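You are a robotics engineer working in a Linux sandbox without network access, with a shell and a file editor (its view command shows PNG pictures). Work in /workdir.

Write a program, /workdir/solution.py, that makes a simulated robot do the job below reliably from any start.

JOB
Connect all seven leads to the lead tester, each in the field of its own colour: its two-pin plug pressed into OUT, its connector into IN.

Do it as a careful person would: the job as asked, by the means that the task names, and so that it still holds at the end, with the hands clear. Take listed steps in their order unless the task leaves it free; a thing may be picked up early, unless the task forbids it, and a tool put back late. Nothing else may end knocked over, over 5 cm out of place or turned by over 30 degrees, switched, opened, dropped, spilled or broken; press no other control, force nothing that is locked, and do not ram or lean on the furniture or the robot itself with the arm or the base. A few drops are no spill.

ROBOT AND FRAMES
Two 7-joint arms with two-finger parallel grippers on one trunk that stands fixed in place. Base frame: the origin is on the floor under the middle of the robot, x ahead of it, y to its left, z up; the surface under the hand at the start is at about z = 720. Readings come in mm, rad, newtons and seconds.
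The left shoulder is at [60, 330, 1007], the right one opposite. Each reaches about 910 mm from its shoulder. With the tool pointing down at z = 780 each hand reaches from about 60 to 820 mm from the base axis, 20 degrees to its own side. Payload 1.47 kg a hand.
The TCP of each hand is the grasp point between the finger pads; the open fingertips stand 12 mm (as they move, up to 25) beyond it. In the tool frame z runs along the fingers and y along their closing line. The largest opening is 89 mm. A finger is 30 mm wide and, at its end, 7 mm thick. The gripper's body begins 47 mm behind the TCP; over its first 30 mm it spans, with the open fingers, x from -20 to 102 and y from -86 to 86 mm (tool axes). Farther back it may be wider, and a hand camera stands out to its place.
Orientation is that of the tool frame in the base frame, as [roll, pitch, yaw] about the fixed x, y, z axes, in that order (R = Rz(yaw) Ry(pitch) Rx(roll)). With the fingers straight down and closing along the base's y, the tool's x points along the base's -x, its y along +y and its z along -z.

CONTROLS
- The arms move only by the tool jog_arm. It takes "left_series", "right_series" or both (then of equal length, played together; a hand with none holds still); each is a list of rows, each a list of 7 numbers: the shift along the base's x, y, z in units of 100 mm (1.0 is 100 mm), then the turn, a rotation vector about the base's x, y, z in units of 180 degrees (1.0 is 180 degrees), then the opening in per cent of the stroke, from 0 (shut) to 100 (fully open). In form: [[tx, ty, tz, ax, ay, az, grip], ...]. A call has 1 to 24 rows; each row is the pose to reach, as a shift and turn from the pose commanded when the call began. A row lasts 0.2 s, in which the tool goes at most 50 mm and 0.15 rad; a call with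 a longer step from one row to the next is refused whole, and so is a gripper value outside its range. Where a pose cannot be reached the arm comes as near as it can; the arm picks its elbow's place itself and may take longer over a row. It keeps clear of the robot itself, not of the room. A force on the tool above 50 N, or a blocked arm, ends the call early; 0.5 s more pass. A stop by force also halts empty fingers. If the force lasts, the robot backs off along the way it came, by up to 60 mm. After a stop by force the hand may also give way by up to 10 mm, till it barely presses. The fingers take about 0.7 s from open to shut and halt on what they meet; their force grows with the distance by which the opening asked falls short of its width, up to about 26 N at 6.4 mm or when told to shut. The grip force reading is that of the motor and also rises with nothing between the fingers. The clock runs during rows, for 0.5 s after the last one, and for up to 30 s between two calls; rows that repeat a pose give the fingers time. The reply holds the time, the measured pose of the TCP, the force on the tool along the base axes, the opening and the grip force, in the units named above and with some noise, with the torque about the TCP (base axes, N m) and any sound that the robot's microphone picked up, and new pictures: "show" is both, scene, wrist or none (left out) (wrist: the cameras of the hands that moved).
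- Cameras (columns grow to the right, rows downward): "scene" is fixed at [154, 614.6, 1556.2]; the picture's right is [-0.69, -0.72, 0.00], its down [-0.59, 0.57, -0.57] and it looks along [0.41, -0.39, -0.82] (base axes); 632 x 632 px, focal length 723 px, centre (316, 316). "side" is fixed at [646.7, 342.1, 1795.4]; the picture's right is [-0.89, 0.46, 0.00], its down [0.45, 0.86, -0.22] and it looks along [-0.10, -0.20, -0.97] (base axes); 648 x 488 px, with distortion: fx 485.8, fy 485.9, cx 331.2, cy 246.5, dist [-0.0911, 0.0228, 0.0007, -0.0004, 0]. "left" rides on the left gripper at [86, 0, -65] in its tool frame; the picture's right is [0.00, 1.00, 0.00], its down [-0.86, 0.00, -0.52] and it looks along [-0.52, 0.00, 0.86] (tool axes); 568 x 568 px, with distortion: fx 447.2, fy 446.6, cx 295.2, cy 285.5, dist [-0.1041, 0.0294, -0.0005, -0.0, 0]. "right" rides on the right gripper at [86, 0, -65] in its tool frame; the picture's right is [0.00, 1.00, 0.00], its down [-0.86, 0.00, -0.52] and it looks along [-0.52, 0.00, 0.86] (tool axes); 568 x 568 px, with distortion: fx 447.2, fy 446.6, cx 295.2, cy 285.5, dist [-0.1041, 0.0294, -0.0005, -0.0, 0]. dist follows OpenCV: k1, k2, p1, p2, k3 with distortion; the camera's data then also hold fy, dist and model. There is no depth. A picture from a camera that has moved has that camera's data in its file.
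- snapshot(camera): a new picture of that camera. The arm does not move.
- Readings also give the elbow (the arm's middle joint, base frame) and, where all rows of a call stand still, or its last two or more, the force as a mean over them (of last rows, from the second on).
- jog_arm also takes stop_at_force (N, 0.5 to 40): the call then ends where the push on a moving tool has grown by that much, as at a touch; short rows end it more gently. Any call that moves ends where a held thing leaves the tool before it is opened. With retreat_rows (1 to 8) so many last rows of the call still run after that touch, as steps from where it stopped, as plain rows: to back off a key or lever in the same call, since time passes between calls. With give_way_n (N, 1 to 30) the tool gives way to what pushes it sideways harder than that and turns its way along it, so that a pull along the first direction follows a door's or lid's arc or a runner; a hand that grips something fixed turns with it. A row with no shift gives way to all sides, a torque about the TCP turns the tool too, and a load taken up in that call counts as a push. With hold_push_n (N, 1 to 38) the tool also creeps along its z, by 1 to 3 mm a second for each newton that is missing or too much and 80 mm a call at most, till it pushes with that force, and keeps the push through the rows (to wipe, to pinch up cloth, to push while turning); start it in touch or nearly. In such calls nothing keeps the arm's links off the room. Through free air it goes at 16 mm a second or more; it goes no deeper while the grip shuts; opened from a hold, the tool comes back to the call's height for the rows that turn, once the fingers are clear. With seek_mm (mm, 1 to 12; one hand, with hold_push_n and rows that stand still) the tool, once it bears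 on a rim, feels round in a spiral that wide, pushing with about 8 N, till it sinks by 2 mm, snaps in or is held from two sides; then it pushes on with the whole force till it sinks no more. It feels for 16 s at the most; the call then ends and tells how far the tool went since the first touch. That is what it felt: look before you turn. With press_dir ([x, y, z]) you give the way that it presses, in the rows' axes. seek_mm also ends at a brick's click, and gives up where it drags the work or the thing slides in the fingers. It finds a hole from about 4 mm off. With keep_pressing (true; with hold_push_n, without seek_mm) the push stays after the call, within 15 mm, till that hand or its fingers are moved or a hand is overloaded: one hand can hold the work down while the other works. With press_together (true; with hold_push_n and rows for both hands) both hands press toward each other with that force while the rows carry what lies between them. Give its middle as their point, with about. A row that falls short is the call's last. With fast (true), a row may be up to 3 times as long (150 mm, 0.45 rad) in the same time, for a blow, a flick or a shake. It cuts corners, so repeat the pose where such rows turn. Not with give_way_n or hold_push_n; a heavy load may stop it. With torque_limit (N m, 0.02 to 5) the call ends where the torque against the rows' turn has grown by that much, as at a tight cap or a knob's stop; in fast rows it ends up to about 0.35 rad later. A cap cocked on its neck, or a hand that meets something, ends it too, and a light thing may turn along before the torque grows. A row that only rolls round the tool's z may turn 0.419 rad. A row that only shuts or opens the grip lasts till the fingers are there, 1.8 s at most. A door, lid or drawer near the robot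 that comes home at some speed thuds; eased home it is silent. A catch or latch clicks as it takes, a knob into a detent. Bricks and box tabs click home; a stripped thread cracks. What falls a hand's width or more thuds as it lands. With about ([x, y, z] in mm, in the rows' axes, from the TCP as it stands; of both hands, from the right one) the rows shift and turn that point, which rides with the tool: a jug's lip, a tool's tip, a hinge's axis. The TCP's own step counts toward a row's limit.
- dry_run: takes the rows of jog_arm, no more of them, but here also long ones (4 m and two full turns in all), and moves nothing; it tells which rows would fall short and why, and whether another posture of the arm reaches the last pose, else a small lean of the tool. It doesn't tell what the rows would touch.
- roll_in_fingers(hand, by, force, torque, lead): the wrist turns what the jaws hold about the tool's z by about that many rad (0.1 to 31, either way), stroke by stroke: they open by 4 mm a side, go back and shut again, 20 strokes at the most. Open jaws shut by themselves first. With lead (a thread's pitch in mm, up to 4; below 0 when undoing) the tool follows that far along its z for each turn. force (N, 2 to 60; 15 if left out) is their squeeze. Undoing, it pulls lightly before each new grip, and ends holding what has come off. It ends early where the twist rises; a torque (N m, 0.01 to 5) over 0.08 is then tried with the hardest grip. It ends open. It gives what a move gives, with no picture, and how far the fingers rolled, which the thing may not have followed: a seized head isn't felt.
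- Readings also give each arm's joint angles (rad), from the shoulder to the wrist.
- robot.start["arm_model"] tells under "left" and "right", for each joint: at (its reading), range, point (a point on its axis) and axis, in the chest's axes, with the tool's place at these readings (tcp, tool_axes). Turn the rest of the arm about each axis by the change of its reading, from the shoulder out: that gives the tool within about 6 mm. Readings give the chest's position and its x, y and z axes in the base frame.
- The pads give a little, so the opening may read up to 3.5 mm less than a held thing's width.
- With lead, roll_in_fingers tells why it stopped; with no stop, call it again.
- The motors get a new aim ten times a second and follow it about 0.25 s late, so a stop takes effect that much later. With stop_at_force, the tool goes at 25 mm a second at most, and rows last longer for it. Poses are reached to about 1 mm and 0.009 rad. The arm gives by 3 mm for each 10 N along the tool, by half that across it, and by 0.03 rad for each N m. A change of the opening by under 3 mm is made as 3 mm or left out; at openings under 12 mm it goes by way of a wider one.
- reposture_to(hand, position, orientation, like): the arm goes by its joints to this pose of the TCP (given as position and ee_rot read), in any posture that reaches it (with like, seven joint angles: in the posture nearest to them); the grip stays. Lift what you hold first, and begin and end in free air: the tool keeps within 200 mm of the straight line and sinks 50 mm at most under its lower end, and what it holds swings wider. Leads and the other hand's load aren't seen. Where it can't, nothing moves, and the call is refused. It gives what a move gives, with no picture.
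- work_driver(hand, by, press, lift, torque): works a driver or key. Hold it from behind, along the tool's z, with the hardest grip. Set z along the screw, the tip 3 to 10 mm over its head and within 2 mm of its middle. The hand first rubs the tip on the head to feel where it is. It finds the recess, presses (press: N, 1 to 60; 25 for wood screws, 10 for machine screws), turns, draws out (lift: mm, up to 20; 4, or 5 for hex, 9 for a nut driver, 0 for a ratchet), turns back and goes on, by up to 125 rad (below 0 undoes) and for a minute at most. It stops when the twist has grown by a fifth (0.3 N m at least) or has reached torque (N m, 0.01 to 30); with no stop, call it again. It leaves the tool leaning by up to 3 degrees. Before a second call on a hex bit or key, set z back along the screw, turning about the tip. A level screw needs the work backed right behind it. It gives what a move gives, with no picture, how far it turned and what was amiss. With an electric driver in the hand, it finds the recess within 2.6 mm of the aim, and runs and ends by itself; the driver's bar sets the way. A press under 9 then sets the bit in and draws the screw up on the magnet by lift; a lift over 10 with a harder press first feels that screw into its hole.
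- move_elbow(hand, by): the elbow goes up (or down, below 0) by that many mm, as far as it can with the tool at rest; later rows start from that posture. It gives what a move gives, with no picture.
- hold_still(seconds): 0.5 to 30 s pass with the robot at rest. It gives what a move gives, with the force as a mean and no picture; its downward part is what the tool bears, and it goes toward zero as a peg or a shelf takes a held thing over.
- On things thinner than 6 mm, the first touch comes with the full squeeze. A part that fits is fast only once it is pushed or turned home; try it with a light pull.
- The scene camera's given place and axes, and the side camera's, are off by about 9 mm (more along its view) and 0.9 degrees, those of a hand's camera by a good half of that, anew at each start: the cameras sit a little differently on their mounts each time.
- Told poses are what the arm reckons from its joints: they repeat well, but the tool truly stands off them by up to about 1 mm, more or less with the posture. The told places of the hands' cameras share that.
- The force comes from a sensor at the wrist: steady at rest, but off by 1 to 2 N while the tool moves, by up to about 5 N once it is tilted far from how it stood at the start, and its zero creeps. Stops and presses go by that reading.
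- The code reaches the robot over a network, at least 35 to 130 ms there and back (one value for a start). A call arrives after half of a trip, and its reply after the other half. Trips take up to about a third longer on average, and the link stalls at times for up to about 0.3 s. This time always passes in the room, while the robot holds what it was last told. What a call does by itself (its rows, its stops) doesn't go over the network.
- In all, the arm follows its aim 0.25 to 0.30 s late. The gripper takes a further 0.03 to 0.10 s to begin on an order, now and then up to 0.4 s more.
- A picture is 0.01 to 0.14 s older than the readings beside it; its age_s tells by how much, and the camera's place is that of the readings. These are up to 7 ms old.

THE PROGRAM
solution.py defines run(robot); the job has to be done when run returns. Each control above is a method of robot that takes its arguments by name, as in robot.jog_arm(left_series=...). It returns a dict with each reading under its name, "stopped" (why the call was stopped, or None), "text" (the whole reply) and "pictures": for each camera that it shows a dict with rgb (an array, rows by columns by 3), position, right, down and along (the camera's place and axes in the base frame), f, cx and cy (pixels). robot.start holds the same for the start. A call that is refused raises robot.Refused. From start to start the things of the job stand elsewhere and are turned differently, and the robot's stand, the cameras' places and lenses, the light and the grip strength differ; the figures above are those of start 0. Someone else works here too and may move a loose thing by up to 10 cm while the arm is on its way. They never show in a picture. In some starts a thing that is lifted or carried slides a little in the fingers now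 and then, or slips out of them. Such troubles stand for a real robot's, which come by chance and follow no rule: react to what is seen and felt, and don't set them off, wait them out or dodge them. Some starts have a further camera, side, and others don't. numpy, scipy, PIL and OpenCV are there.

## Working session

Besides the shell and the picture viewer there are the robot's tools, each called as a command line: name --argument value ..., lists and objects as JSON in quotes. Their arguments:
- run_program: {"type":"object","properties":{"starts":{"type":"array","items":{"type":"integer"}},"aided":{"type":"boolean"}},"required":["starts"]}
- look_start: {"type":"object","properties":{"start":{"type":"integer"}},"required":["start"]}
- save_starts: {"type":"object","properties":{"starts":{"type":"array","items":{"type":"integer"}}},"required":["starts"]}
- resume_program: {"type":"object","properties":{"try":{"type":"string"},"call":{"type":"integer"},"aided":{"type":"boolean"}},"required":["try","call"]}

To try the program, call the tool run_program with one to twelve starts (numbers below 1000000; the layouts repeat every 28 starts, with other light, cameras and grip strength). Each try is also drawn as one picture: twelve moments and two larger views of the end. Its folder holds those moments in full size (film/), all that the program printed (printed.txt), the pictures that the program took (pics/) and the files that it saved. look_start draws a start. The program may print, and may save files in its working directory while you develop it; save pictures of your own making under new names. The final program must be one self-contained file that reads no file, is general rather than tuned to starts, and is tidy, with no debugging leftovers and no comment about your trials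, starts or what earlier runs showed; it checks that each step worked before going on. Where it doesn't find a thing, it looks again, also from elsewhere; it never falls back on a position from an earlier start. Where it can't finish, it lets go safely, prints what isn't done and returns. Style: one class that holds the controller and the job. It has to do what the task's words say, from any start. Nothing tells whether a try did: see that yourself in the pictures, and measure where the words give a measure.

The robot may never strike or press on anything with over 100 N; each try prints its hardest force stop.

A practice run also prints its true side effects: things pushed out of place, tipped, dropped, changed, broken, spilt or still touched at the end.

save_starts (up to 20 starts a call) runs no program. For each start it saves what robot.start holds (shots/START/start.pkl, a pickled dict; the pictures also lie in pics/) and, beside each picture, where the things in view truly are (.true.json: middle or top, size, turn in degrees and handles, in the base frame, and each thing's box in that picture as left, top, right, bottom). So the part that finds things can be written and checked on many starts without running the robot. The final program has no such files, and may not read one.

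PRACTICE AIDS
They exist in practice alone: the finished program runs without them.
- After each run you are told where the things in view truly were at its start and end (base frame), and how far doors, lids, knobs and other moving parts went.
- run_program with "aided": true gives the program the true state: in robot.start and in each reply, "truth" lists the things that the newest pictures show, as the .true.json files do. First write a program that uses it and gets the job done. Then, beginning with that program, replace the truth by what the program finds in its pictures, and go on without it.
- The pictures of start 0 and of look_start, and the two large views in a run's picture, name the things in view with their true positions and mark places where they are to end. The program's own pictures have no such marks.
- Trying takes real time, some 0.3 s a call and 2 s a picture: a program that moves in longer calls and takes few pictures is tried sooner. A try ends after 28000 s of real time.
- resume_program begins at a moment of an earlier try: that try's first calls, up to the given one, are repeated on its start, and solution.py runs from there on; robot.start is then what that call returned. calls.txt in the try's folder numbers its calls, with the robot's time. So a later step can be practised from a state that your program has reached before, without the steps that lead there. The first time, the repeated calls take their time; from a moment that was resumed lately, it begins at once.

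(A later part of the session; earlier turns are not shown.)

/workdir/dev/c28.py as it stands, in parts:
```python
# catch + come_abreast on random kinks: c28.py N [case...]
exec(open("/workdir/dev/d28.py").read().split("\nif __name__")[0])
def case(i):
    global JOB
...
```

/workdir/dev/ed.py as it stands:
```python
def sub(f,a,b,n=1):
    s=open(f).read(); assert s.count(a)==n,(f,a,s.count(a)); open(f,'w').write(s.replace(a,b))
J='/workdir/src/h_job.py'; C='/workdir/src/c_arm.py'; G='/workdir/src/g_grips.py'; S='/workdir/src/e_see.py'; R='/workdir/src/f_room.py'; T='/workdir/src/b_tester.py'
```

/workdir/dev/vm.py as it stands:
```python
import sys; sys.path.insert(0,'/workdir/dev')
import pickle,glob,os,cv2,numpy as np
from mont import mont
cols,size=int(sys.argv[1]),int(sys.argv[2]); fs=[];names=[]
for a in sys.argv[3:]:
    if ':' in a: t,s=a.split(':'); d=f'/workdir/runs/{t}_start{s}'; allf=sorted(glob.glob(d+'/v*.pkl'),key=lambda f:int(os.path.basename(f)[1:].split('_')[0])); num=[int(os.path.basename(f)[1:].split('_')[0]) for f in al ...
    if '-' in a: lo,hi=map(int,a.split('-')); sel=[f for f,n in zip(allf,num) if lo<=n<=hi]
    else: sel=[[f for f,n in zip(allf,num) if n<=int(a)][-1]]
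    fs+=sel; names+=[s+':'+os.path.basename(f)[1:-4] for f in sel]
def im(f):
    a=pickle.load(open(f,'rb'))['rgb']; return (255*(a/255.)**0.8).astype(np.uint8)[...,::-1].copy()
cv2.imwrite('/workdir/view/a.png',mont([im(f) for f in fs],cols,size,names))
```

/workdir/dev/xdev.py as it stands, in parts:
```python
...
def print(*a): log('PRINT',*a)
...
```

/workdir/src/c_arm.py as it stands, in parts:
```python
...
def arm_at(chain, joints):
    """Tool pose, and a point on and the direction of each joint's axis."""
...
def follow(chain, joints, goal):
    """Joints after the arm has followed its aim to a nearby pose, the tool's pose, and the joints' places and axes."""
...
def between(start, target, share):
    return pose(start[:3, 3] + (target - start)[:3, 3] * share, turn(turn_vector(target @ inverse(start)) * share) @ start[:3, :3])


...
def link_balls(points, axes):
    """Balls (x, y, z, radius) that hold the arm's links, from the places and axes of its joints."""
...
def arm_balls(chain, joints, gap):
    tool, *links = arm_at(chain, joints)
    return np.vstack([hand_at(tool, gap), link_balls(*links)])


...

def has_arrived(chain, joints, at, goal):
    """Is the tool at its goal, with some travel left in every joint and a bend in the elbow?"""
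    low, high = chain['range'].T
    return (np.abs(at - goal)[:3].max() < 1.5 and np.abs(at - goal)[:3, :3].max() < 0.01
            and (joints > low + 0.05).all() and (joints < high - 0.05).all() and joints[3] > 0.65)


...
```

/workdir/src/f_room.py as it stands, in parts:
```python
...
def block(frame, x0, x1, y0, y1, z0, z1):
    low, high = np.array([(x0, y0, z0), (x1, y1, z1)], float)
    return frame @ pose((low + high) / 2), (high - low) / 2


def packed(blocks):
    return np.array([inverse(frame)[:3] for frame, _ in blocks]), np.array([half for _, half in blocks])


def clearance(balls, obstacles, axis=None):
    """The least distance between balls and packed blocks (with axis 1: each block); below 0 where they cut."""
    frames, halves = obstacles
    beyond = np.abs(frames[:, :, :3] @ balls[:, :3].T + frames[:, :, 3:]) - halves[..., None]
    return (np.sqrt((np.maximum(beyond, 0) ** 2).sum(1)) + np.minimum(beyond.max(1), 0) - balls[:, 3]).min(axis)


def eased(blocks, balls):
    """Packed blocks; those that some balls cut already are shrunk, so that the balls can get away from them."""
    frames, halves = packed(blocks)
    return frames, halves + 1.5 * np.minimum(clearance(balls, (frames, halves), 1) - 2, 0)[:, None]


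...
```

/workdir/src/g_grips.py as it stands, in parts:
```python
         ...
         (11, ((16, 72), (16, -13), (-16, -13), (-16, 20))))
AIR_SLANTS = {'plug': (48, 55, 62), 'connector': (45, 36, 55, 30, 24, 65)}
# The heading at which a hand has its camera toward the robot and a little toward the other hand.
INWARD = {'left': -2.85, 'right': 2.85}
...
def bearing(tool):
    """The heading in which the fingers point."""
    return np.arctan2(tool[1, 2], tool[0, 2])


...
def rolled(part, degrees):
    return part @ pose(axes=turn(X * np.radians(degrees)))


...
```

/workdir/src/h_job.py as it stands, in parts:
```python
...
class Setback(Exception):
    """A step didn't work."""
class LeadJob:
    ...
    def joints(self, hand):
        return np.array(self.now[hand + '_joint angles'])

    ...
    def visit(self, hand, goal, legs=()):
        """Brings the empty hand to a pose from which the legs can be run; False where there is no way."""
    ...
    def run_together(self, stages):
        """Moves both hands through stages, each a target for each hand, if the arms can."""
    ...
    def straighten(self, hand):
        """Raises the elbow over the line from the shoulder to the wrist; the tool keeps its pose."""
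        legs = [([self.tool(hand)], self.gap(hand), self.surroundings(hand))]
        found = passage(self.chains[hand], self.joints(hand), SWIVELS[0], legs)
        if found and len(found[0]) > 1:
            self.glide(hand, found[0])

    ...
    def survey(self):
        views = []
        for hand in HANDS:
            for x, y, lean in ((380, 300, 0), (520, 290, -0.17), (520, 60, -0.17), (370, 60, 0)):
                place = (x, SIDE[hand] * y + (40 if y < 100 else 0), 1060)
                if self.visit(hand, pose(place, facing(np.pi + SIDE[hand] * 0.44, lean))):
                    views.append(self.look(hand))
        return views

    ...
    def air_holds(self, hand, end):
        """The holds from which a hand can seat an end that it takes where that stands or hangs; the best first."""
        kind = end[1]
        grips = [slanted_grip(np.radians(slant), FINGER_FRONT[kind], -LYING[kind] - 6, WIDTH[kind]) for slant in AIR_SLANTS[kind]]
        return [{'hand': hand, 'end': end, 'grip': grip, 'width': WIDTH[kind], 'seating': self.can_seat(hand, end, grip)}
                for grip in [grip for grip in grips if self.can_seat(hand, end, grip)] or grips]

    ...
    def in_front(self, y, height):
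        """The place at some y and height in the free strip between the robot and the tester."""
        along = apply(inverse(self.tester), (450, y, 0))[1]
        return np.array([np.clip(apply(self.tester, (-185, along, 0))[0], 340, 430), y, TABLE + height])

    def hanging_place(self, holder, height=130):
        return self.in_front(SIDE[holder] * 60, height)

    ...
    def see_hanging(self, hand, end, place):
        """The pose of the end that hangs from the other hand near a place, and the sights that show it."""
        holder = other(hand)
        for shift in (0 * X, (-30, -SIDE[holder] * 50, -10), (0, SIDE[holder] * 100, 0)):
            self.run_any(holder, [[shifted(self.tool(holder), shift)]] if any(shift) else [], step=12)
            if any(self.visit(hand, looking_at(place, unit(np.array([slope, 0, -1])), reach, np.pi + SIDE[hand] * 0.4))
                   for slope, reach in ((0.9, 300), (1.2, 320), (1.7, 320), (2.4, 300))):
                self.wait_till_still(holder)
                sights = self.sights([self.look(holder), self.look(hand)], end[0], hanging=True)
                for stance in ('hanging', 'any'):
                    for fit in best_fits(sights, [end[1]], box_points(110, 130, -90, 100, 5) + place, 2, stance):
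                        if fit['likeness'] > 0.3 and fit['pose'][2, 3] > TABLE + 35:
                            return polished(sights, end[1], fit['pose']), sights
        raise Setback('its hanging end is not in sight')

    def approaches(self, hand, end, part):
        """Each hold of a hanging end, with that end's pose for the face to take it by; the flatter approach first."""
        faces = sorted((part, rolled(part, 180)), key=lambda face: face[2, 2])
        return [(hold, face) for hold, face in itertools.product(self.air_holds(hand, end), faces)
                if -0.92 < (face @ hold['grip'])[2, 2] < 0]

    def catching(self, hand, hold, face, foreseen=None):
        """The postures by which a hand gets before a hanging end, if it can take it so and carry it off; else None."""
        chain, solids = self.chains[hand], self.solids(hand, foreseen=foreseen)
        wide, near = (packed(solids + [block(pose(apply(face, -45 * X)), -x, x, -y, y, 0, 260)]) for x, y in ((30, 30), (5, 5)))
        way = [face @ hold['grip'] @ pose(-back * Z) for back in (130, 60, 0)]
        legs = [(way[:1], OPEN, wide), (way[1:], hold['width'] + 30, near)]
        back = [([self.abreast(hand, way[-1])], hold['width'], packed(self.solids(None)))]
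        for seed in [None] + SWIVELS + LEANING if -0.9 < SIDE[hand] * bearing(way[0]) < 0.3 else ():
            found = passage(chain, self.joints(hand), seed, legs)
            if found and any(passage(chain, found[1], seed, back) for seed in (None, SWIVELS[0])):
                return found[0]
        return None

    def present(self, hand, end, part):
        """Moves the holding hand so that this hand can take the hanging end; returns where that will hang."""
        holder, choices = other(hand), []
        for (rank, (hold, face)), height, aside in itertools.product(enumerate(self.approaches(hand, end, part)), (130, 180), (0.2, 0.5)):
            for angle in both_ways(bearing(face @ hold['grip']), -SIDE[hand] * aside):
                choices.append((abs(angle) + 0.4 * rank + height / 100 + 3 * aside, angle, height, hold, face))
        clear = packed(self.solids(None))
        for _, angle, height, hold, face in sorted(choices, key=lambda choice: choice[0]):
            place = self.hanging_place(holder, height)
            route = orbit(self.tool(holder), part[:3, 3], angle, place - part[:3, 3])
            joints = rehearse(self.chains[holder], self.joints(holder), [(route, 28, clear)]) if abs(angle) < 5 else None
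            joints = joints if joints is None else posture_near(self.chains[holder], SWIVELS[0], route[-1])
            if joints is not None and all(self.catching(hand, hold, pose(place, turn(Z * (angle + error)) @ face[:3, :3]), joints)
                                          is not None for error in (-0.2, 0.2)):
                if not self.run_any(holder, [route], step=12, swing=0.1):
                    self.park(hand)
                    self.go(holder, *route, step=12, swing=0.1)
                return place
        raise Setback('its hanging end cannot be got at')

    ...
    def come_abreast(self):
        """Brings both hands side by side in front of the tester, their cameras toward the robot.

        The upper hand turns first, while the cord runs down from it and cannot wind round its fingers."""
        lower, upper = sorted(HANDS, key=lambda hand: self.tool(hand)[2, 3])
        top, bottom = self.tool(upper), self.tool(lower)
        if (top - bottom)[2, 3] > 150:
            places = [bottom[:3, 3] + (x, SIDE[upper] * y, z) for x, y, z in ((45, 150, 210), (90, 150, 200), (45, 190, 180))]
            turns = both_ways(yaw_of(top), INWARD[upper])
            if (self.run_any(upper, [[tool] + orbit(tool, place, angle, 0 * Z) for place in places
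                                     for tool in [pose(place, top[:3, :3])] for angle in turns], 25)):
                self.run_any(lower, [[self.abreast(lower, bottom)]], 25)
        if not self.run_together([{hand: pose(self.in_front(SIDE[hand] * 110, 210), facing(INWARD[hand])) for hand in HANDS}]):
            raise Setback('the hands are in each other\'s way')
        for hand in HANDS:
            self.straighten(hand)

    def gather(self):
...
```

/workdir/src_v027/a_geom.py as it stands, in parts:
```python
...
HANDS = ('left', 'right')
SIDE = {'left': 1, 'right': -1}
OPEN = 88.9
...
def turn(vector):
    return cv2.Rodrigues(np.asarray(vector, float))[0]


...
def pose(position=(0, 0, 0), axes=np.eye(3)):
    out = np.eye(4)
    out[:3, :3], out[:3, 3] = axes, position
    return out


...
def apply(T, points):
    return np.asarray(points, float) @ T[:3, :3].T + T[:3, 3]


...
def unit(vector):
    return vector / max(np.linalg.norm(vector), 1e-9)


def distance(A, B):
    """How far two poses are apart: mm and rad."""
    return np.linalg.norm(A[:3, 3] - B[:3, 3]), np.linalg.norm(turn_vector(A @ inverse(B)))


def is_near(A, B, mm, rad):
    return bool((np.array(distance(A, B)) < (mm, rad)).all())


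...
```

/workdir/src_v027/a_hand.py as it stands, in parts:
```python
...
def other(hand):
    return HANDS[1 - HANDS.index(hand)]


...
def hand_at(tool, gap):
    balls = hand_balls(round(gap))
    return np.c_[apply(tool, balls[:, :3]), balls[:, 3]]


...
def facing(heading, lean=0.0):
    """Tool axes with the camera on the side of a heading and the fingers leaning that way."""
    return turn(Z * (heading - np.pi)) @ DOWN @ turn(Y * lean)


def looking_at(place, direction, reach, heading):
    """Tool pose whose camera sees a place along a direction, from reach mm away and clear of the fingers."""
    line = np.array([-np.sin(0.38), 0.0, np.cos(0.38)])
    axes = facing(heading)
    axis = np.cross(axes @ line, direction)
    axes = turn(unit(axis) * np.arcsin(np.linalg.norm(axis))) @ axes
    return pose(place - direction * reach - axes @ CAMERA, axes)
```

```bash
cd /workdir; cat > /tmp/e.py <<'E'
exec(open('/workdir/dev/ed.py').read())
sub(J,"(130, 180), (0.2, 0.5))","(130, 180), (0.2, 0.5, 0.85))")
sub(J,"if -0.9 < SIDE[hand] * bearing","if -1.2 < SIDE[hand] * bearing")
E
python /tmp/e.py; K='(20,58)' F=1 python dev/c28.py 100
```

```text
14:L14gre rc ^53 p [cannot be got at]
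42:L15gre rc ^46 p [cannot be got at]
46:L19blu rcb ^55 p [cannot be got at]
50:L24red rc ^57 p [cannot be got at]
56:L2bro rcb ^41 p [cannot be got at]
59:L5red rc ^34 p p [cannot be got at]
70:L16whi lp ^57 p [cannot be got at]
74:L20gre rc ^45 p [cannot be got at]
76:L22blu rc ^47 p [cannot be got at]
80:L27bla rpb ^42 p [cannot be got at]
97:L16gre rc ^57 p [cannot be got at]
99:L18bla rp ^57 p [cannot be got at]
ok 88 of 100 presents [26 72  2] calls 15.25 time 0.9 4.19662070274353
```

```bash
cd /workdir; cat > /tmp/t.py <<'E'
exec(open("/workdir/dev/c28.py").read().split("\nif __name__")[0])
import collections,re
_c=Dry.catching; cnt=[0]
def catching(s,hand,hold,face,fs=None):
    n=len(WHY); r=_c(s,hand,hold,face,fs); T=face@hold['grip']
    if fs is not None and cnt[0]<14 and T[2,2]>-0.6: cnt[0]+=1; print(T[:3,3].round(),'b',round(bearing(T),2),'e',int(np.degrees(np.arcsin(-T[2,2]))),r is not None,[re.sub(r' \[.*?(block\d+|$).*?(ball\d+.*)?$',r' \1\2',w)[3:].replace(' touch','')[:44] for w in WHY[n:]][:4])
    return r
Dry.catching=catching
for i in (56,42): cnt[0]=0; print(case(i)[1])
E
K='(20,58)' F=1 python /tmp/t.py | cut -c1-230
```

```text
[344. -51. 857.] b -0.4 e 7 False ['0.5 block3ball256/267 [  28.   49. 1041.   5', '0.0 block3ball266/267 [  2.  74. 989.  52.] ', '0.0 block3ball266/267 [  1.  71. 988.  52.] ', '0.0 block3ball256/267 [ -1.  95. 906.  50.] ']
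[344. -51. 858.] b -0.4 e 14 False ['0.6 block3ball256/267 [  26.   61. 1031.   5', '0.0 block3ball256/267 [  8.  91. 952.  50.] ', '0.0 block3ball256/267 [  8.  91. 952.  50.] ', '0.0 block3ball256/267 [  8.  91. 952.  50.] ']
[344. -51. 907.] b -0.4 e 7 False ['0.5 block3ball256/267 [  28.   49. 1074.   5', '0.0 block3ball266/267 [   7.   84. 1040.   5', '0.0 block3ball266/267 [   7.   85. 1040.   5', '0.0 block3ball256/267 [ -1.  95. 956.  50.] ']
[347. -44. 857.] b -0.7 e 7 False ['0.7 reach ', '1.2 block3ball245/259 [-18. 120. 864.  55.] ', '1.2 block3ball255/259 [ -48.  123. 1261.   5', '1.1 jump ']
[345. -51. 859.] b -0.4 e 21 False ['0.7 block3ball256/267 [ 22.  86. 997.  50.] ', '0.0 block3ball256/267 [ 22.  86. 997.  50.] ', '0.0 block3ball256/267 [ 22.  86. 997.  50.] ', '0.0 block3ball256/267 [ 22.  86. 997.  50.] ']
[344. -51. 908.] b -0.4 e 14 False ['0.6 block3ball256/267 [  26.   61. 1070.   5', '0.0 block3ball256/267 [   8.   91. 1002.   5', '0.0 block3ball256/267 [   8.   91. 1002.   5', '0.0 block3ball256/267 [   8.   91. 1002.   5']
[348. -45. 858.] b -0.7 e 14 False ['0.7 reach ', '1.3 block3ball255/259 [ -61.  107. 1252.   5', '0.0 block3ball249/267 [ -34.   64. 1164.   5']
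[347. -44. 907.] b -0.7 e 7 False ['0.8 reach ', '', '0.5 block3ball247/251 [ -86.  112. 1262.   5', '']
[345. -51. 909.] b -0.4 e 21 False ['0.7 block3ball256/267 [  22.   86. 1047.   5', '0.0 block3ball256/267 [  22.   86. 1047.   5', '0.0 block3ball256/267 [  22.   86. 1047.   5', '0.0 block3ball256/267 [  22.   86. 1047.   5']
[354. -39. 857.] b -1.05 e 7 False ['0.7 reach ']
[349. -45. 859.] b -0.7 e 21 True ['0.7 reach ', '', '']
[345. -53. 859.] b -0.3 e 21 False ['0.6 block3ball256/267 [  22.   38. 1035.   5', '0.0 block3ball256/267 [  9.  50. 997.  50.] ', '0.0 block3ball256/267 [  9.  50. 997.  50.] ', '0.0 block3ball256/267 [  9.  50. 997.  50.] ']
[348. -45. 908.] b -0.7 e 14 False ['0.7 reach ', '1.3 block3ball245/259 [ 12. 106. 894.  55.] ', '', '0.4 block3ball247/251 [ -73.  124. 1280.   5']
[354. -39. 858.] b -1.05 e 14 False ['0.7 reach ']
56:L2bro rcb ^41 p [its hanging end cannot be got at]
[376. -49. 858.] b -0.4 e 12 False ['1.1 block3ball256/259 [-213.  122.  986.   5', '1.1 reach ', '', '0.5 jump ']
[376. -49. 908.] b -0.4 e 12 False ['1.1 block3ball255/259 [-207.  124.  950.   5', '1.1 block3ball244/259 [-35. 111. 988.  55.] ', '', '0.4 jump ']
[381. -43. 858.] b -0.7 e 12 False ['0.5 reach ', '', 'de ']
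[377. -50. 859.] b -0.4 e 18 False ['1.1 block3ball256/259 [-196.  105. 1051.   5', '1.1 block3ball256/259 [-202.  104. 1009.   5', '', '0.4 jump ']
[381. -43. 908.] b -0.7 e 12 False ['0.5 reach ', '', '0.5 block3ball247/251 [  12.   97. 1296.   5', '']
[388. -38. 858.] b -1.05 e 12 False ['0.5 reach ', '0.0 block1ball260/267 [ 237.  537. 1127.   5', '', 'de ']
[377. -50. 909.] b -0.4 e 18 False ['1.1 block3ball255/259 [-203.  111. 1026.   5', '1.1 block3ball255/259 [-195.   98.  984.   5', '', '0.3 jump ']
[381. -44. 859.] b -0.7 e 18 False ['0.5 reach ', '0.0 block3ball263/267 [  -7.   72. 1197.   5', '', 'de ']
[377. -51. 860.] b -0.4 e 23 False ['1.1 block3ball255/259 [-189.   92. 1023.   5', '1.0 block3ball255/259 [-212.  117.  993.   5', '', '0.4 jump ']
[388. -38. 908.] b -1.05 e 12 False ['0.5 reach ', '', 'de ', '']
[381. -44. 909.] b -0.7 e 18 False ['0.5 jump ', '0.0 block1ball260/267 [  74.  568. 1185.   5']
[387. -39. 859.] b -1.05 e 18 False ['0.5 reach ', '1.2 reach ', '', 'de ']
[377. -51. 910.] b -0.4 e 23 True ['1.1 block3ball255/259 [-188.  113. 1105.   5', '1.1 block3ball255/259 [-188.  103. 1088.   5', '', '']
[375. -60. 910.] b -0.0 e 23 False ['0.5 block3ball253/267 [  23.   97. 1194.   5', '0.0 block3ball256/267 [  30.  -60. 1060.   5', '0.0 block3ball256/267 [  30.  -60. 1061.   5', '0.0 block3ball254/267 [ -11.   48. 1085.   5']
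42:L15gre rc ^46 p [its hanging end cannot be got at]
```

```bash
cd /workdir; cat > /tmp/e.py <<'E'
exec(open('/workdir/dev/ed.py').read())
s=open(J).read()
def cut(a,b):
    i=s.index(a); return s[i:s.index(b,i)]
sub(G,"AIR_SLANTS = {'plug': (48, 55, 62), 'connector': (45, 36, 55, 30, 24, 65)}","AIR_SLANTS = {'plug': (48, 55, 62, 72, 82), 'connector': (45, 36, 55, 30, 24, 64, 73, 82)}")
sub(J,cut("    def approaches(","    def catching("),'''    def approaches(self, hand, end, part):
        """Holds of a hanging end that keep the hand off its cord, each with the end's pose for the face to take it by."""
        found = []
        for (rank, hold), face in itertools.product(enumerate(self.air_holds(hand, end)), (part, rolled(part, 180))):
            tool = face @ hold['grip']
            dip = np.arcsin(-tool[2, 2])
            if 0 < dip < min(1.15, 2.23 - np.arcsin(hold['grip'][0, 2])) and tool[2, 0] < 0.2:
                found.append((rank + 10 * max(0.6 - dip, 0), hold, face))
        return [choice[1:] for choice in sorted(found, key=lambda choice: choice[0])]

''')
E
python /tmp/e.py; K='(20,58)' F=1 python dev/c28.py 200
```

```text
14:L14gre rc ^53 p [cannot be got at]
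50:L24red rc ^57 p [cannot be got at]
76:L22blu rc ^47 p [cannot be got at]
97:L16gre rc ^57 p Lp [are in each other's way]
99:L18bla rp ^57 p [cannot be got at]
124:L16bla rp ^48 p [cannot be got at]
138:L3whi rc ^56 p [cannot be got at]
158:L24bro rc ^43 p gr2 p [cannot be got at]
178:L16blu rc ^31 p [cannot be got at]
193:L4whi rcb ^23 p [cannot be got at]
196:L7gre rc ^55 p [cannot be got at]
ok 189 of 200 presents [ 63 133   3   1] calls 16.63 time 0.7 6.119298696517944
```

```bash
cd /workdir; cat > /tmp/t.py <<'E'
exec(open("/workdir/dev/c28.py").read().split("\nif __name__")[0])
import collections,re
_p=Dry.present
def present(s,hand,end,part):
    WHY.clear()
    try: return _p(s,hand,end,part)
    except Setback:
        ap=[(f@h['grip']) for h,f in s.approaches(hand,end,part)]
        print('  e/roll',[(int(np.degrees(np.arcsin(-T[2,2]))),int(np.degrees(np.arctan2(T[2,1],-T[2,0])))) for T in ap][:6], s.hanging_place(other(hand)),s.joints(other(hand)))
        print('  ',collections.Counter(re.sub(r'\.\d+ ',' ',w.split('[')[0])+' '.join(re.findall(r'block\d+',w)) for w in WHY).most_common(6)); raise
Dry.present=present
for i in (14,50,76,99,124,138,158,178,193,196): print(case(i)[1][:30])
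E
K='(20,58)' F=1 python /tmp/t.py;  K='(20,58)' F=1 V=5 python dev/c28.py 1 97 | cut -c1-200
```

```text
  e/roll [(29, -11), (19, -10), (9, -10), (2, -10)] [398.1 -60.  850. ] [ 0.7  0.1 -0.1  1.4  0.   1.7  0.6]
   [('ok', 63), ('leg0 touch block3', 45), ('glide ', 37), ('leg0 touch block5', 25), ('leg1 touch block3', 22), ('leg0 reach ', 16)]
14:L14gre rc ^53 p [its hangin
  e/roll [(25, 4), (15, 4), (5, 4)] [368.4 -60.  850. ] [ 0.6 -0.   0.   1.5  0.   1.7  0.6]
   [('leg0 touch block3', 64), ('ok', 30), ('leg0 reach ', 11), ('leg1 touch block3', 9), ('leg0 touch block1', 7), ('glide ', 6)]
50:L24red rc ^57 p [its hangin
  e/roll [(49, 74), (50, 83), (51, 91), (49, 103), (31, -47), (14, -40)] [361. -60. 850.] [ 0.6 -0.1  0.   1.6  0.   1.6  0.6]
   [('leg0 touch block36', 102), ('leg0 touch block3', 99), ('ok', 89), ('leg0 touch block1', 53), ('glide ', 28), ('leg1 jump ', 27)]
76:L22blu rc ^47 p [its hangin
  e/roll [(0, -19), (25, -21), (17, -20), (8, -19)] [394.3 -60.  850. ] [ 0.7  0.  -0.   1.4  0.   1.7  0.6]
   [('ok', 58), ('leg0 touch block3', 47), ('glide ', 34), ('leg0 touch block5', 27), ('leg1 touch block3', 20), ('leg0 reach ', 14)]
99:L18bla rp ^57 p [its hangin
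  e/roll [(6, -5), (33, -6), (24, -5), (15, -5)] [423.4 -60.  850. ] [ 0.7  0.1 -0.1  1.3  0.   1.7  0.6]
   [('ok', 98), ('glide ', 74), ('leg0 touch block3', 28), ('leg1 touch block3', 26), ('leg0 touch block5', 24), ('leg1 reach ', 14)]
124:L16bla rp ^48 p [its hangi
  e/roll [(33, -73), (35, -78), (36, -83), (36, -90), (16, 56), (20, 58)] [430. -60. 850.] [ 0.7  0.2 -0.1  1.3  0.   1.7  0.6]
   [('ok', 225), ('glide ', 140), ('leg1 touch block38', 110), ('leg1 touch block3', 83), ('leg0 touch block1', 77), ('leg0 jump ', 45)]
138:L3whi rc ^56 p [its hangin
  e/roll [(31, 21), (40, 24), (21, 20), (15, 19), (8, 18)] [368.4 -60.  850. ] [ 0.5 -0.2  0.1  1.6  0.   1.7 -2.8]
   [('leg0 reach ', 20), ('leg0 touch block1', 20), ('ok', 16), ('leg1 jump ', 11), ('leg1 reach ', 8), ('leg0 jump ', 6)]
158:L24bro rc ^43 p gr2 p [its
  e/roll [(33, -18), (27, -17), (20, -16), (43, -21)] [423.4 -60.  850. ] [ 0.7  0.1 -0.1  1.3  0.   1.7  0.6]
   [('ok', 33), ('glide ', 25), ('leg0 reach ', 24), ('leg0 jump ', 16), ('leg1 jump ', 15), ('leg0 touch block5', 9)]
178:L16blu rc ^31 p [its hangi
  e/roll [(58, 34), (31, -20), (63, 41), (38, -22), (44, -24), (53, -29)] [430. -60. 850.] [ 0.5  0.2  0.1  1.3 -0.   1.7 -2.3]
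   [('ok', 84), ('leg1 touch block38', 76), ('leg1 jump ', 48), ('leg0 touch block1', 48), ('glide ', 47), ('leg1 reach ', 39)]
193:L4whi rcb ^23 p [its hangi
  e/roll [(54, 94), (53, 104), (28, -41), (21, -38), (2, -35), (7, -36)] [430. -60. 850.] [ 0.7  0.2 -0.1  1.3  0.   1.7  0.6]
   [('ok', 101), ('leg0 touch block32', 76), ('glide ', 48), ('leg0 reach ', 47), ('leg0 touch block3', 33), ('leg1 touch block3', 24)]
196:L7gre rc ^55 p [its hangin
97:L16gre rc ^57 p Lp [are in each other's way]
     leg0.0 touch [383.  93. 931.] block1 at [ 500. 1038. 1250.] half [1000.  462. 1250.] ball244/251 [ 173.  519. 1206.   58.] by -2.5

ok 0 of 1 presents [0 1] calls 12.0 time 0.5 0.4700937271118164
```

```bash
cd /workdir; cat > /tmp/t.py <<'E'
exec(open("/workdir/dev/c28.py").read().split("\nif __name__")[0])
import collections,re
C=collections.Counter()
def gliding(chain, joints, target, gap, obstacles):
    start, goal, postures = arm_at(chain, joints)[0], arm_at(chain, target)[0], []
    count = int(max(np.abs(target - joints).max() / 0.35, distance(start, goal)[0] / 60)) + 1; j0=joints
    for done in range(count):
        before, aim = joints, between(start, goal, (done + 1) / count)
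        joints, at, links = follow(chain, joints + (target - joints) / (count - done), aim)
        why='far' if not is_near(at, aim, 15, 0.15) else 'step' if np.abs(joints - before).max() > 0.6 else 'touch%d'%np.argmin(c) if (c:=clearance(np.vstack([hand_at(at, gap), link_balls(*links)]), obstacles,1)).min() < 0 else None
        if why:
            k=(why,gap>50,int(np.abs(target-j0).max())); C[k]+=1
            if C[k]==1: print(k,done,count,j0,target,joints)
            return None
        postures.append(joints)
    return postures
for i in (14,76,99,124,138,178,193,196): case(i)
print(C.most_common(12))
E
K='(20,58)' F=1 python /tmp/t.py | cut -c1-400 | tail -22
```

```text
('touch5', True, 2) 0 7 [ 0.7 -0.4  0.3  2.3 -0.2  0.9 -1.7] [ 1.  -0.5 -0.   2.9 -2.5  0.3 -0.3] [ 0.9 -0.4  0.2  2.4 -0.3  0.8 -1.7]
('touch5', True, 4) 0 14 [ 0.7 -0.4  0.3  2.3 -0.2  0.9 -1.7] [-0.2  0.4  1.6  3.1  0.7 -1.4  3. ] [ 0.7 -0.4  0.4  2.4 -0.2  0.8 -1.7]
('step', False, 2) 2 7 [ 0.5  0.   0.6  2.6 -2.   0.7  0.2] [ 0.6 -0.1  0.2  2.3  0.   1.  -2. ] [ 0.6 -0.2  0.3  2.6 -0.9  0.3 -1. ]
('step', True, 1) 4 6 [ 0.7 -0.4  0.4  2.3 -0.1  0.9 -1.6] [ 2.  -0.2 -0.4  3.   1.1 -0.9 -2.7] [ 0.5 -0.7  1.1  3.   1.3 -0.1 -2.6]
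('touch5', True, 3) 0 11 [ 0.7 -0.4  0.4  2.3 -0.1  0.9 -1.6] [ 0.6 -0.8  0.5  2.8  0.3  0.4  2. ] [ 0.8 -0.4  0.3  2.4 -0.2  0.9 -1.8]
('far', False, 1) 1 6 [ 0.6  0.1  0.6  2.8  0.7 -0.9 -2.6] [ 0.6 -0.2  0.2  2.2  0.   1.1 -2.1] [ 0.3 -0.4  0.7  2.8  0.   0.1 -1.9]
('touch1', True, 2) 4 9 [ 0.7 -0.4  0.4  2.3 -0.1  0.9 -1.6] [ 0.4 -1.1  1.1  3.  -2.7  0.2  1.3] [ 1.  -0.7  0.1  2.9 -1.1  0.4 -0.9]
('step', True, 2) 6 8 [ 0.7 -0.4  0.4  2.3 -0.1  0.9 -1.6] [ 0.5 -1.   1.   3.  -2.6  0.2  1. ] [ 0.6 -0.9  0.6  3.  -2.3  0.2  0.4]
('step', True, 3) 7 10 [ 0.7 -0.4  0.4  2.3 -0.1  0.9 -1.6] [ 0.7 -0.7  0.3  2.9  2.3  0.3  1.7] [ 1.2 -0.6 -0.   3.1  0.9 -0.3 -3. ]
('touch1', True, 3) 5 12 [ 0.7 -0.4  0.4  2.3 -0.1  0.9 -1.6] [ 0.7 -0.8  0.3  3.   1.8  0.2  2.3] [ 1.  -0.7  0.1  2.8 -0.3  0.4 -1.8]
('touch1', True, 1) 2 5 [ 0.7 -0.4  0.4  2.3 -0.1  0.9 -1.6] [ 0.2 -0.5  0.   3.  -1.3 -0.7 -1.5] [ 1.  -0.8 -0.1  2.9 -0.5  0.3 -1.8]
('far', True, 2) 5 8 [ 0.7 -0.4  0.4  2.3 -0.1  0.9 -1.6] [ 0.9 -0.6 -0.2  3.1  2.6  0.6  1. ] [ 0.6 -1.4  1.2  3.2  1.8  0.5 -3.1]
('touch5', True, 0) 0 3 [ 0.7 -0.3  0.3  2.3 -0.2  0.9 -1.7] [ 0.4 -0.6  0.6  2.8 -1.2  0.2 -1.3] [ 0.7 -0.4  0.4  2.5 -0.4  0.7 -1.7]
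('far', True, 1) 3 5 [ 0.7 -0.3  0.3  2.2 -0.2  0.9 -1.7] [ 1.8  0.  -0.3  2.7  1.4 -0.9 -2.4] [-0.6  0.3  2.1  2.6  1.6 -0.9 -2.8]
('touch3', True, 1) 4 6 [ 0.7 -0.3  0.3  2.2 -0.2  0.9 -1.7] [ 0.3  0.1  1.2  2.7  1.4 -1.  -2.4] [-0.  -0.9  1.4  2.7  1.2  0.2 -2. ]
('touch1', True, 4) 9 13 [ 0.7 -0.3  0.3  2.2 -0.2  0.9 -1.7] [ 0.3 -0.6  0.4  2.8  1.7  0.5  2.6] [ 1.1 -0.6 -0.5  2.9 -0.3  0.  -2. ]
('far', True, 3) 9 11 [ 0.7 -0.3  0.3  2.2 -0.2  0.9 -1.7] [ 1.2 -0.5 -0.5  2.7  2.2  0.1  2. ] [ 1.4 -0.5 -0.7  3.  -0.2 -0.3 -2.1]
('step', True, 4) 10 12 [ 0.7 -0.3  0.3  2.2 -0.2  0.9 -1.7] [ 0.3 -0.5  0.4  2.8  2.   0.4  2.4] [ 0.1 -0.6  0.7  2.8  1.8  0.5  2.7]
('touch4', True, 1) 0 4 [ 0.7 -0.3  0.3  2.2 -0.2  0.9 -1.7] [ 1.  -0.5  0.1  2.7 -1.5  0.6 -0.8] [ 0.8 -0.4  0.2  2.4 -0.4  0.7 -1.6]
('touch4', True, 0) 0 2 [ 0.7 -0.3  0.3  2.2 -0.2  0.9 -1.7] [ 0.4 -0.5  0.6  2.7 -0.8  0.2 -1.3] [ 0.6 -0.4  0.4  2.5 -0.4  0.6 -1.7]
('step', False, 1) 0 5 [-0.3 -0.   1.1  2.4 -1.5  0.3 -0.9] [ 0.6 -0.   0.2  2.   0.   1.2 -2.1] [-0.  -0.1  0.9  2.4 -0.8  0.3 -1.5]
[(('touch5', True, 1), 127), (('touch5', True, 2), 74), (('touch5', True, 4), 58), (('touch5', True, 3), 48), (('step', False, 2), 40), (('step', True, 1), 17), (('touch4', True, 1), 10), (('step', True, 3), 9), (('far', True, 2), 8), (('touch1', True, 4), 8), (('far', True, 1), 7), (('step', True, 2), 5)]
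```

```bash
cd /workdir; cat > /tmp/e.py <<'E'
exec(open('/workdir/dev/ed.py').read())
s=open(C).read()
def cut(a,b):
    i=s.index(a); return s[i:s.index(b,i)]
sub(C,cut("def gliding(","def has_arrived("),'''def gliding(chain, joints, target, gap, obstacles):
    """Small steps of the joints to a posture, with the tool on or near a straight line; None where the arm would touch."""
    start, goal = arm_at(chain, joints)[0], arm_at(chain, target)[0]
    count = int(max(np.abs(target - joints).max() / 0.35, distance(start, goal)[0] / 60)) + 1
    for straight in (True, False):
        postures = [joints]
        for done in range(count):
            aim, posture = between(start, goal, (done + 1) / count), postures[-1] + (target - postures[-1]) / (count - done)
            posture = follow(chain, posture, aim)[0] if straight else posture
            if (not is_near(arm_at(chain, posture)[0], aim, 20 + gap, 0.6) or np.abs(posture - postures[-1]).max() > 0.6
                    or clearance(arm_balls(chain, posture, gap), obstacles) < 0):
                break
            postures.append(posture)
        else:
            return postures[1:]
    return None


''')
s=open(J).read()
sub(J,'''        wide, near = (packed(solids + [block(pose(apply(face, -45 * X)), -x, x, -y, y, 0, 260)]) for x, y in ((30, 30), (5, 5)))
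        way = [face @ hold['grip'] @ pose(-back * Z) for back in (130, 60, 0)]
        legs = [(way[:1], OPEN, wide), (way[1:], hold['width'] + 30, near)]
''','''        wide, near = (solids + [block(pose(apply(face, -45 * X)), -half, half, -half, half, 0, 260)] for half in (30, 4))
        way = [face @ hold['grip'] @ pose(-back * Z) for back in (130, 60, 0)]
        legs = [(way[:1], OPEN, eased(wide, arm_balls(chain, self.joints(hand), OPEN))), (way, hold['width'] + 30, packed(near))]
''')
sub(J,'''        for _, angle, height, hold, face in sorted(choices, key=lambda choice: choice[0]):
''','''        choices.sort(key=lambda choice: choice[0])
        for errors, (_, angle, height, hold, face) in itertools.product(((-0.2, 0.2), (0,)), choices):
''')
sub(J,"for error in (-0.2, 0.2)):","for error in errors):")
E
python /tmp/e.py; K='(20,58)' F=1 python dev/c28.py 200
```

```text
97:L16gre rc ^57 p Lp [are in each other's way]
158:L24bro rc ^43 p gr2 p [cannot be got at]
173:L11red lp ^39 p [is not in sight]
ok 197 of 200 presents [ 68 128   4] calls 17.295 time 0.6 3.9750864505767822
```

```bash
cd /workdir; cat > /tmp/e.py <<'E'
exec(open('/workdir/dev/ed.py').read())
sub(J,'''        if not self.run_together([{hand: pose(self.in_front(SIDE[hand] * 110, 210), facing(INWARD[hand])) for hand in HANDS}]):
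            raise Setback('the hands are in each other\\'s way')
        for hand in HANDS:
            self.straighten(hand)
''','''        for hand in HANDS:
            self.straighten(hand)
        if not self.run_together([{hand: pose(self.in_front(SIDE[hand] * 110, 210), facing(INWARD[hand])) for hand in HANDS}]):
            raise Setback('the hands are in each other\\'s way')
''')
sub(J,'''            if any(self.visit(hand, looking_at(place, unit(np.array([slope, 0, -1])), reach, np.pi + SIDE[hand] * 0.4))
                   for slope, reach in ((0.9, 300), (1.2, 320), (1.7, 320), (2.4, 300))):
''','''            if any(self.visit(hand, looking_at(place, unit(np.array([x, -SIDE[hand] * y, -1])), 310, np.pi + SIDE[hand] * 0.4))
                   for x, y in ((0.9, 0), (1.2, 0), (1.7, 0), (1.2, 0.7), (2.4, 0), (1.2, 1.5))):
''')
E
python /tmp/e.py; K='(20,58)' F=1 python dev/c28.py 300;  K='(0,25)' F=1 python dev/c28.py 200; python dev/d28.py | sed 's/ \^[0-9]*//g; s/... \(Lp Rc\|Rc Lp\) | //g' | grep -n "\[\|TROUBLE" | cut -c1-300
```

```text
80:L27bla rpb ^42 p p [cannot be got at]
158:L24bro rc ^43 p gr2 p [cannot be got at]
229:L13blu rc ^31 p gr2 Lp gr3 gr2 [are in each other's way]
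ok 297 of 300 presents [108 186   6] calls 17.64 time 0.5 5.322064638137817
193:L4whi rcb p gl3 Lp gl2 [are in each other's way]
ok 199 of 200 presents [ 78 122] calls 16.6 time 0.3 1.3602428436279297
13:12: blu Lp~ Rc downL Lp | red Lp~ Rc downL [are in each other's way] FAILED | bla Rp~ Lc downR Rp
24:23: bro Lp~ Rc~ downL Lp [cannot bring it to its field] FAILED | blu Lp~ Rc~ downL [its hanging end cannot be got at] FAILED 24s | whi Rc~ Lp [cannot bring it to its field] FAILED | red [cannot get at it] FAILED | bla Rc~ Lp [cannot bring it to its field] FAILED
```

```bash
cd /workdir; K='(20,58)' F=1 V=400 python dev/c28.py 1 229 | cut -c1-170 | (head -3; echo; tail -4);  K='(0,25)' F=1 V=400 python dev/c28.py 1 193 | cut -c1-170| (head -3; echo; tail -4); V=400 python dev/d28.py 12 | cut -c1-170 | (head -4; echo; tail -3)
```

```text
229:L13blu rc ^31 p gr2 Lp gr3 gr2 [are in each other's way]
     leg0.1 reach [ 375. -163. 1121.] q=[0.46, -0.39, 0.02, 1.98, 0.01, 1.55, -3.04] err=0.0
     leg0.1 reach [ 375. -163. 1121.] q=[0.46, -0.39, 0.02, 1.98, 0.01, 1.55, -3.04] err=0.0

193:L4whi rcb p gl3 Lp gl2 [are in each other's way]
     leg0.0 reach [ 465.    2. 1178.] q=[0.49, 0.28, 0.27, 1.07, -0.08, 1.79, -3.01] err=0.0
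     leg0.0 reach [ 465.    2. 1178.] q=[0.49, 0.28, 0.27, 1.07, -0.08, 1.79, -3.01] err=0.0

     glide [0.6, 0.5, 0.3, 0.8, -0.1, 1.9, -2.9] -> [-0.7, -0.3, 0.8, 1.9, 0.2, 1.5, 2.6]
     leg0.0 touch [425.  -6. 921.] block14 at [ 431.   -1. 1249.] half [84. 69. 75.] ball240/251 [ 310.   46. 1134.   50.] by -3.2

ok 0 of 1 presents [0 1] calls 14.0 time 1.5 1.5328495502471924
12: blu Lp~ Rc downL ^47 Lp | red Lp~ Rc downL ^36 Lp | bla Rp~ Lc downR ^51 Rp
```

```bash
cd /workdir; cat > /tmp/e.py <<'E'
exec(open('/workdir/dev/ed.py').read())
sub(J,'''            if joints is not None and all(self.catching(hand, hold, pose(place, turn(Z * (angle + error)) @ face[:3, :3]), joints)
                                          is not None for error in errors):
''','''            faces = [pose(place, turn(Z * (angle + error)) @ face[:3, :3]) for error in errors]
            if (joints is not None and abs(joints[6]) < 2.75
                    and all(self.catching(hand, hold, face, joints) is not None for face in faces)):
''')
E
python /tmp/e.py; K='(20,58)' F=1 python dev/c28.py 300; python dev/sg.py 027 4 500 584 | cut -c1-1500; python dev/vm.py 4 400 027:4 456 510 585 642 710 768 027:0 257 285 027:1 237 293 423 488
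```

```text
80:L27bla rpb ^42 p [cannot be got at]
121:L13gre rc ^43 p [cannot be got at]
158:L24bro rc ^43 p [cannot be got at]
ok 297 of 300 presents [108 186   5   1] calls 17.503333333333334 time 0.7 9.515446662902832
 500l(457,97,1075)g27.9 501l(429,110,990) 502l(429,110,930) 503repr(430,-110,930)g20.8 504repr(430,-110,930)
>check_tester 505LOOKl P[435,111,903] y107 t30 C[426,-109,906] y73 t44 inhand l [-2 0 0] inhand r [0 0 1]; 506LOOKr P[435,111,903] y107 t30 C[427,-109,906] y73 t44 inhand l [-2 0 0] inhand r [0 0 1]; 507l(527,-148,944) 508l(605,-158,834)F-14,-4,7
>press_in left 509LOOKl P[618,-158,814] y97 t25 C[615,-379,912] y73 t44 inhand l [-2 0 5] inhand r [-1 0 2]; 510l(608,-158,833)F-22,-6,12g29.2 511l(593,-157,817)g28.3 «the left tool went since the first touch: [-14.7, 0.6, -15.7] row 2 (left hand): it sank and bears again, or is held from two side» 512l(594,-156,838)F0,-2,-4
>plough left ((0,72),(0,-13),(0,0),(16,0),(-16,0)) 513l(598,-155,844)F-2,-2,-6 «row 3 (left hand): touch» 514l(598,-153,843)F-1,-3,-5 «row 4 (left hand): touch» 515l(599,-143,842)F-1,-4,-4 «row 3 (left hand): touch» 516l(609,-149,843) «row 2 (left hand): touch» 517l(609,-150,840) «row 2 (left hand): touch» 518l(612,-150,840)F-3,-1,3 «row 2 (left hand): touch» 519l(608,-151,840) «row 2 (left hand): touch» 520l(616,-152,841)F-1,-1,10 521l(607,-148,818)F-5,-1,9 «the left tool went since the first touch: [-9.3, 4.0, -22.9] heard: pop» 522l(608,-145,834)
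>plough left ((-30,0),(36,0),(0,0),(0,20),(0,-13)) 523l(584,-152,832) 524l(584,-152,821) 525l(585,-152,823) 526l(627,-150,826) «row 4 (left hand): touch» 527l(614,-149,821) 528l(612,-136,824) «row 2 (left hand): touch» 529l(616,-162,823) 530l(614,-150,832) 531l(608,-161,818)F-3,1,10 «the left tool went since the first touch: [-6.7, -10.0, -0.1]» 532l(607,-158,833)
>plough left ((16,72),(16,-13),(-16,-13),(-16,20)) 533l(625,-78,832) 534l(626,-77,825) «row 6 (left hand): touch» 535l(625,-78,828) 536l(627,-91,828) «row 2 (left hand): touch» 537l(626,-94,828)F0,3,2 «row 2 (left hand): touch» 538l(624,-94,828)F0,3,2 «row 2 (left hand): touch» 539l(618,-146,835)F3,2,0 540l(605,-156,817)F-2,-5,8 «the left tool went since the first touch: [-9.3, -3.4, -0.2]» 541l(606,-150,832) 542l(574,-153,895)
<press_in SETBACK it does not go in
>put_down left 543l(430,110,929) 544l(382,150,771) 545l(381,151,758) «row 3 (left hand): touch» 546l(382,150,758)g37.2 547l(426,168,785) 548l(386,238,980) 549l(386,237,980)
>look_closely blue [360.7 142.8 738.7] 550l(350,256,898) 551LOOKl P[360,131,731] y109 t90 C[406,-63,797] y73 t44 inhand r [0 0 2];
fits 1 () pfit(like=0.81 score=989 [362.7 128.5 727.5] x=[-94 -33 0] z=[0 0 100]) pfit(like=0.81 score=999 [362.8 128.7 727.5] x=[-94 -33 0] z=[0 0 100])
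>aim plan(left plug pick [383.4 135.9 746.4] x=[-47 -17 87] z=[-82 -29 -50] grip [-22. 0. 18.9] x=[50 0 87] z=[87 0 -50] w=28.0 cost=2.0) 552l(384,136,817) 553LOOKl P[360,131,731] y109 t90 C[406,-64,797] y73 t44 inhand r [-1 0 2]; 554l(377,149,775)g42.0 555l(380,142,751) 556l(380,142,751)g28.3 557l(383,136,816)
>gather 558l(430,110,930)
>check_tester 559LOOKl P[436,111,901] y109 t30 C[426,-109,907] y73 t44 inhand r [-1 0 2] inhand l [ 0 0 -1]; 560LOOKr P[436,111,901] y109 t30 C[426,-108,907] y73 t44 inhand r [-1 -1 2] inhand l [ 0 0 -1]; 561l(551,-21,944) 562l(629,-6,830)
>press_in left 563LOOKl P[649,-2,809] y104 t2 C[666,-231,911] y74 t44 inhand r [0 0 2] inhand l [-1 0 -1]; 564l(629,-6,829) 565l(625,-5,805) «the left tool went since the first touch: [-4.3, 0.8, -19.0] heard: snap row 2 (left hand): it sank and bears again, or is held fr» 566l(625,-4,804)g36.3 567l(595,-12,850)g36.8 568l(555,57,980) 569l(555,58,980) 570l(556,58,1013) 571repl(202,417,1121) 572r(578,-17,827)
>press_in right 573LOOKr P[646,-1,785] y103 t0 C[591,-14,808] y103 t0 inhand r [0 0 2]; 574r(578,-17,827) 575r(577,-17,805) «the right tool went since the first touch: [-0.6, 0.1, -10.0] heard: snap row 2 (right hand): it sank and bears again, or is held » 576r(577,-17,805)g30.0 577r(538,-26,842) 578repr(532,-27,861) 579repr(526,-27,881) 580repr(521,-26,901) 581repr(514,-26,921) 582repr(509,-26,940) 583repr(503,-26,961) 584repr(497,-26,980)
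```

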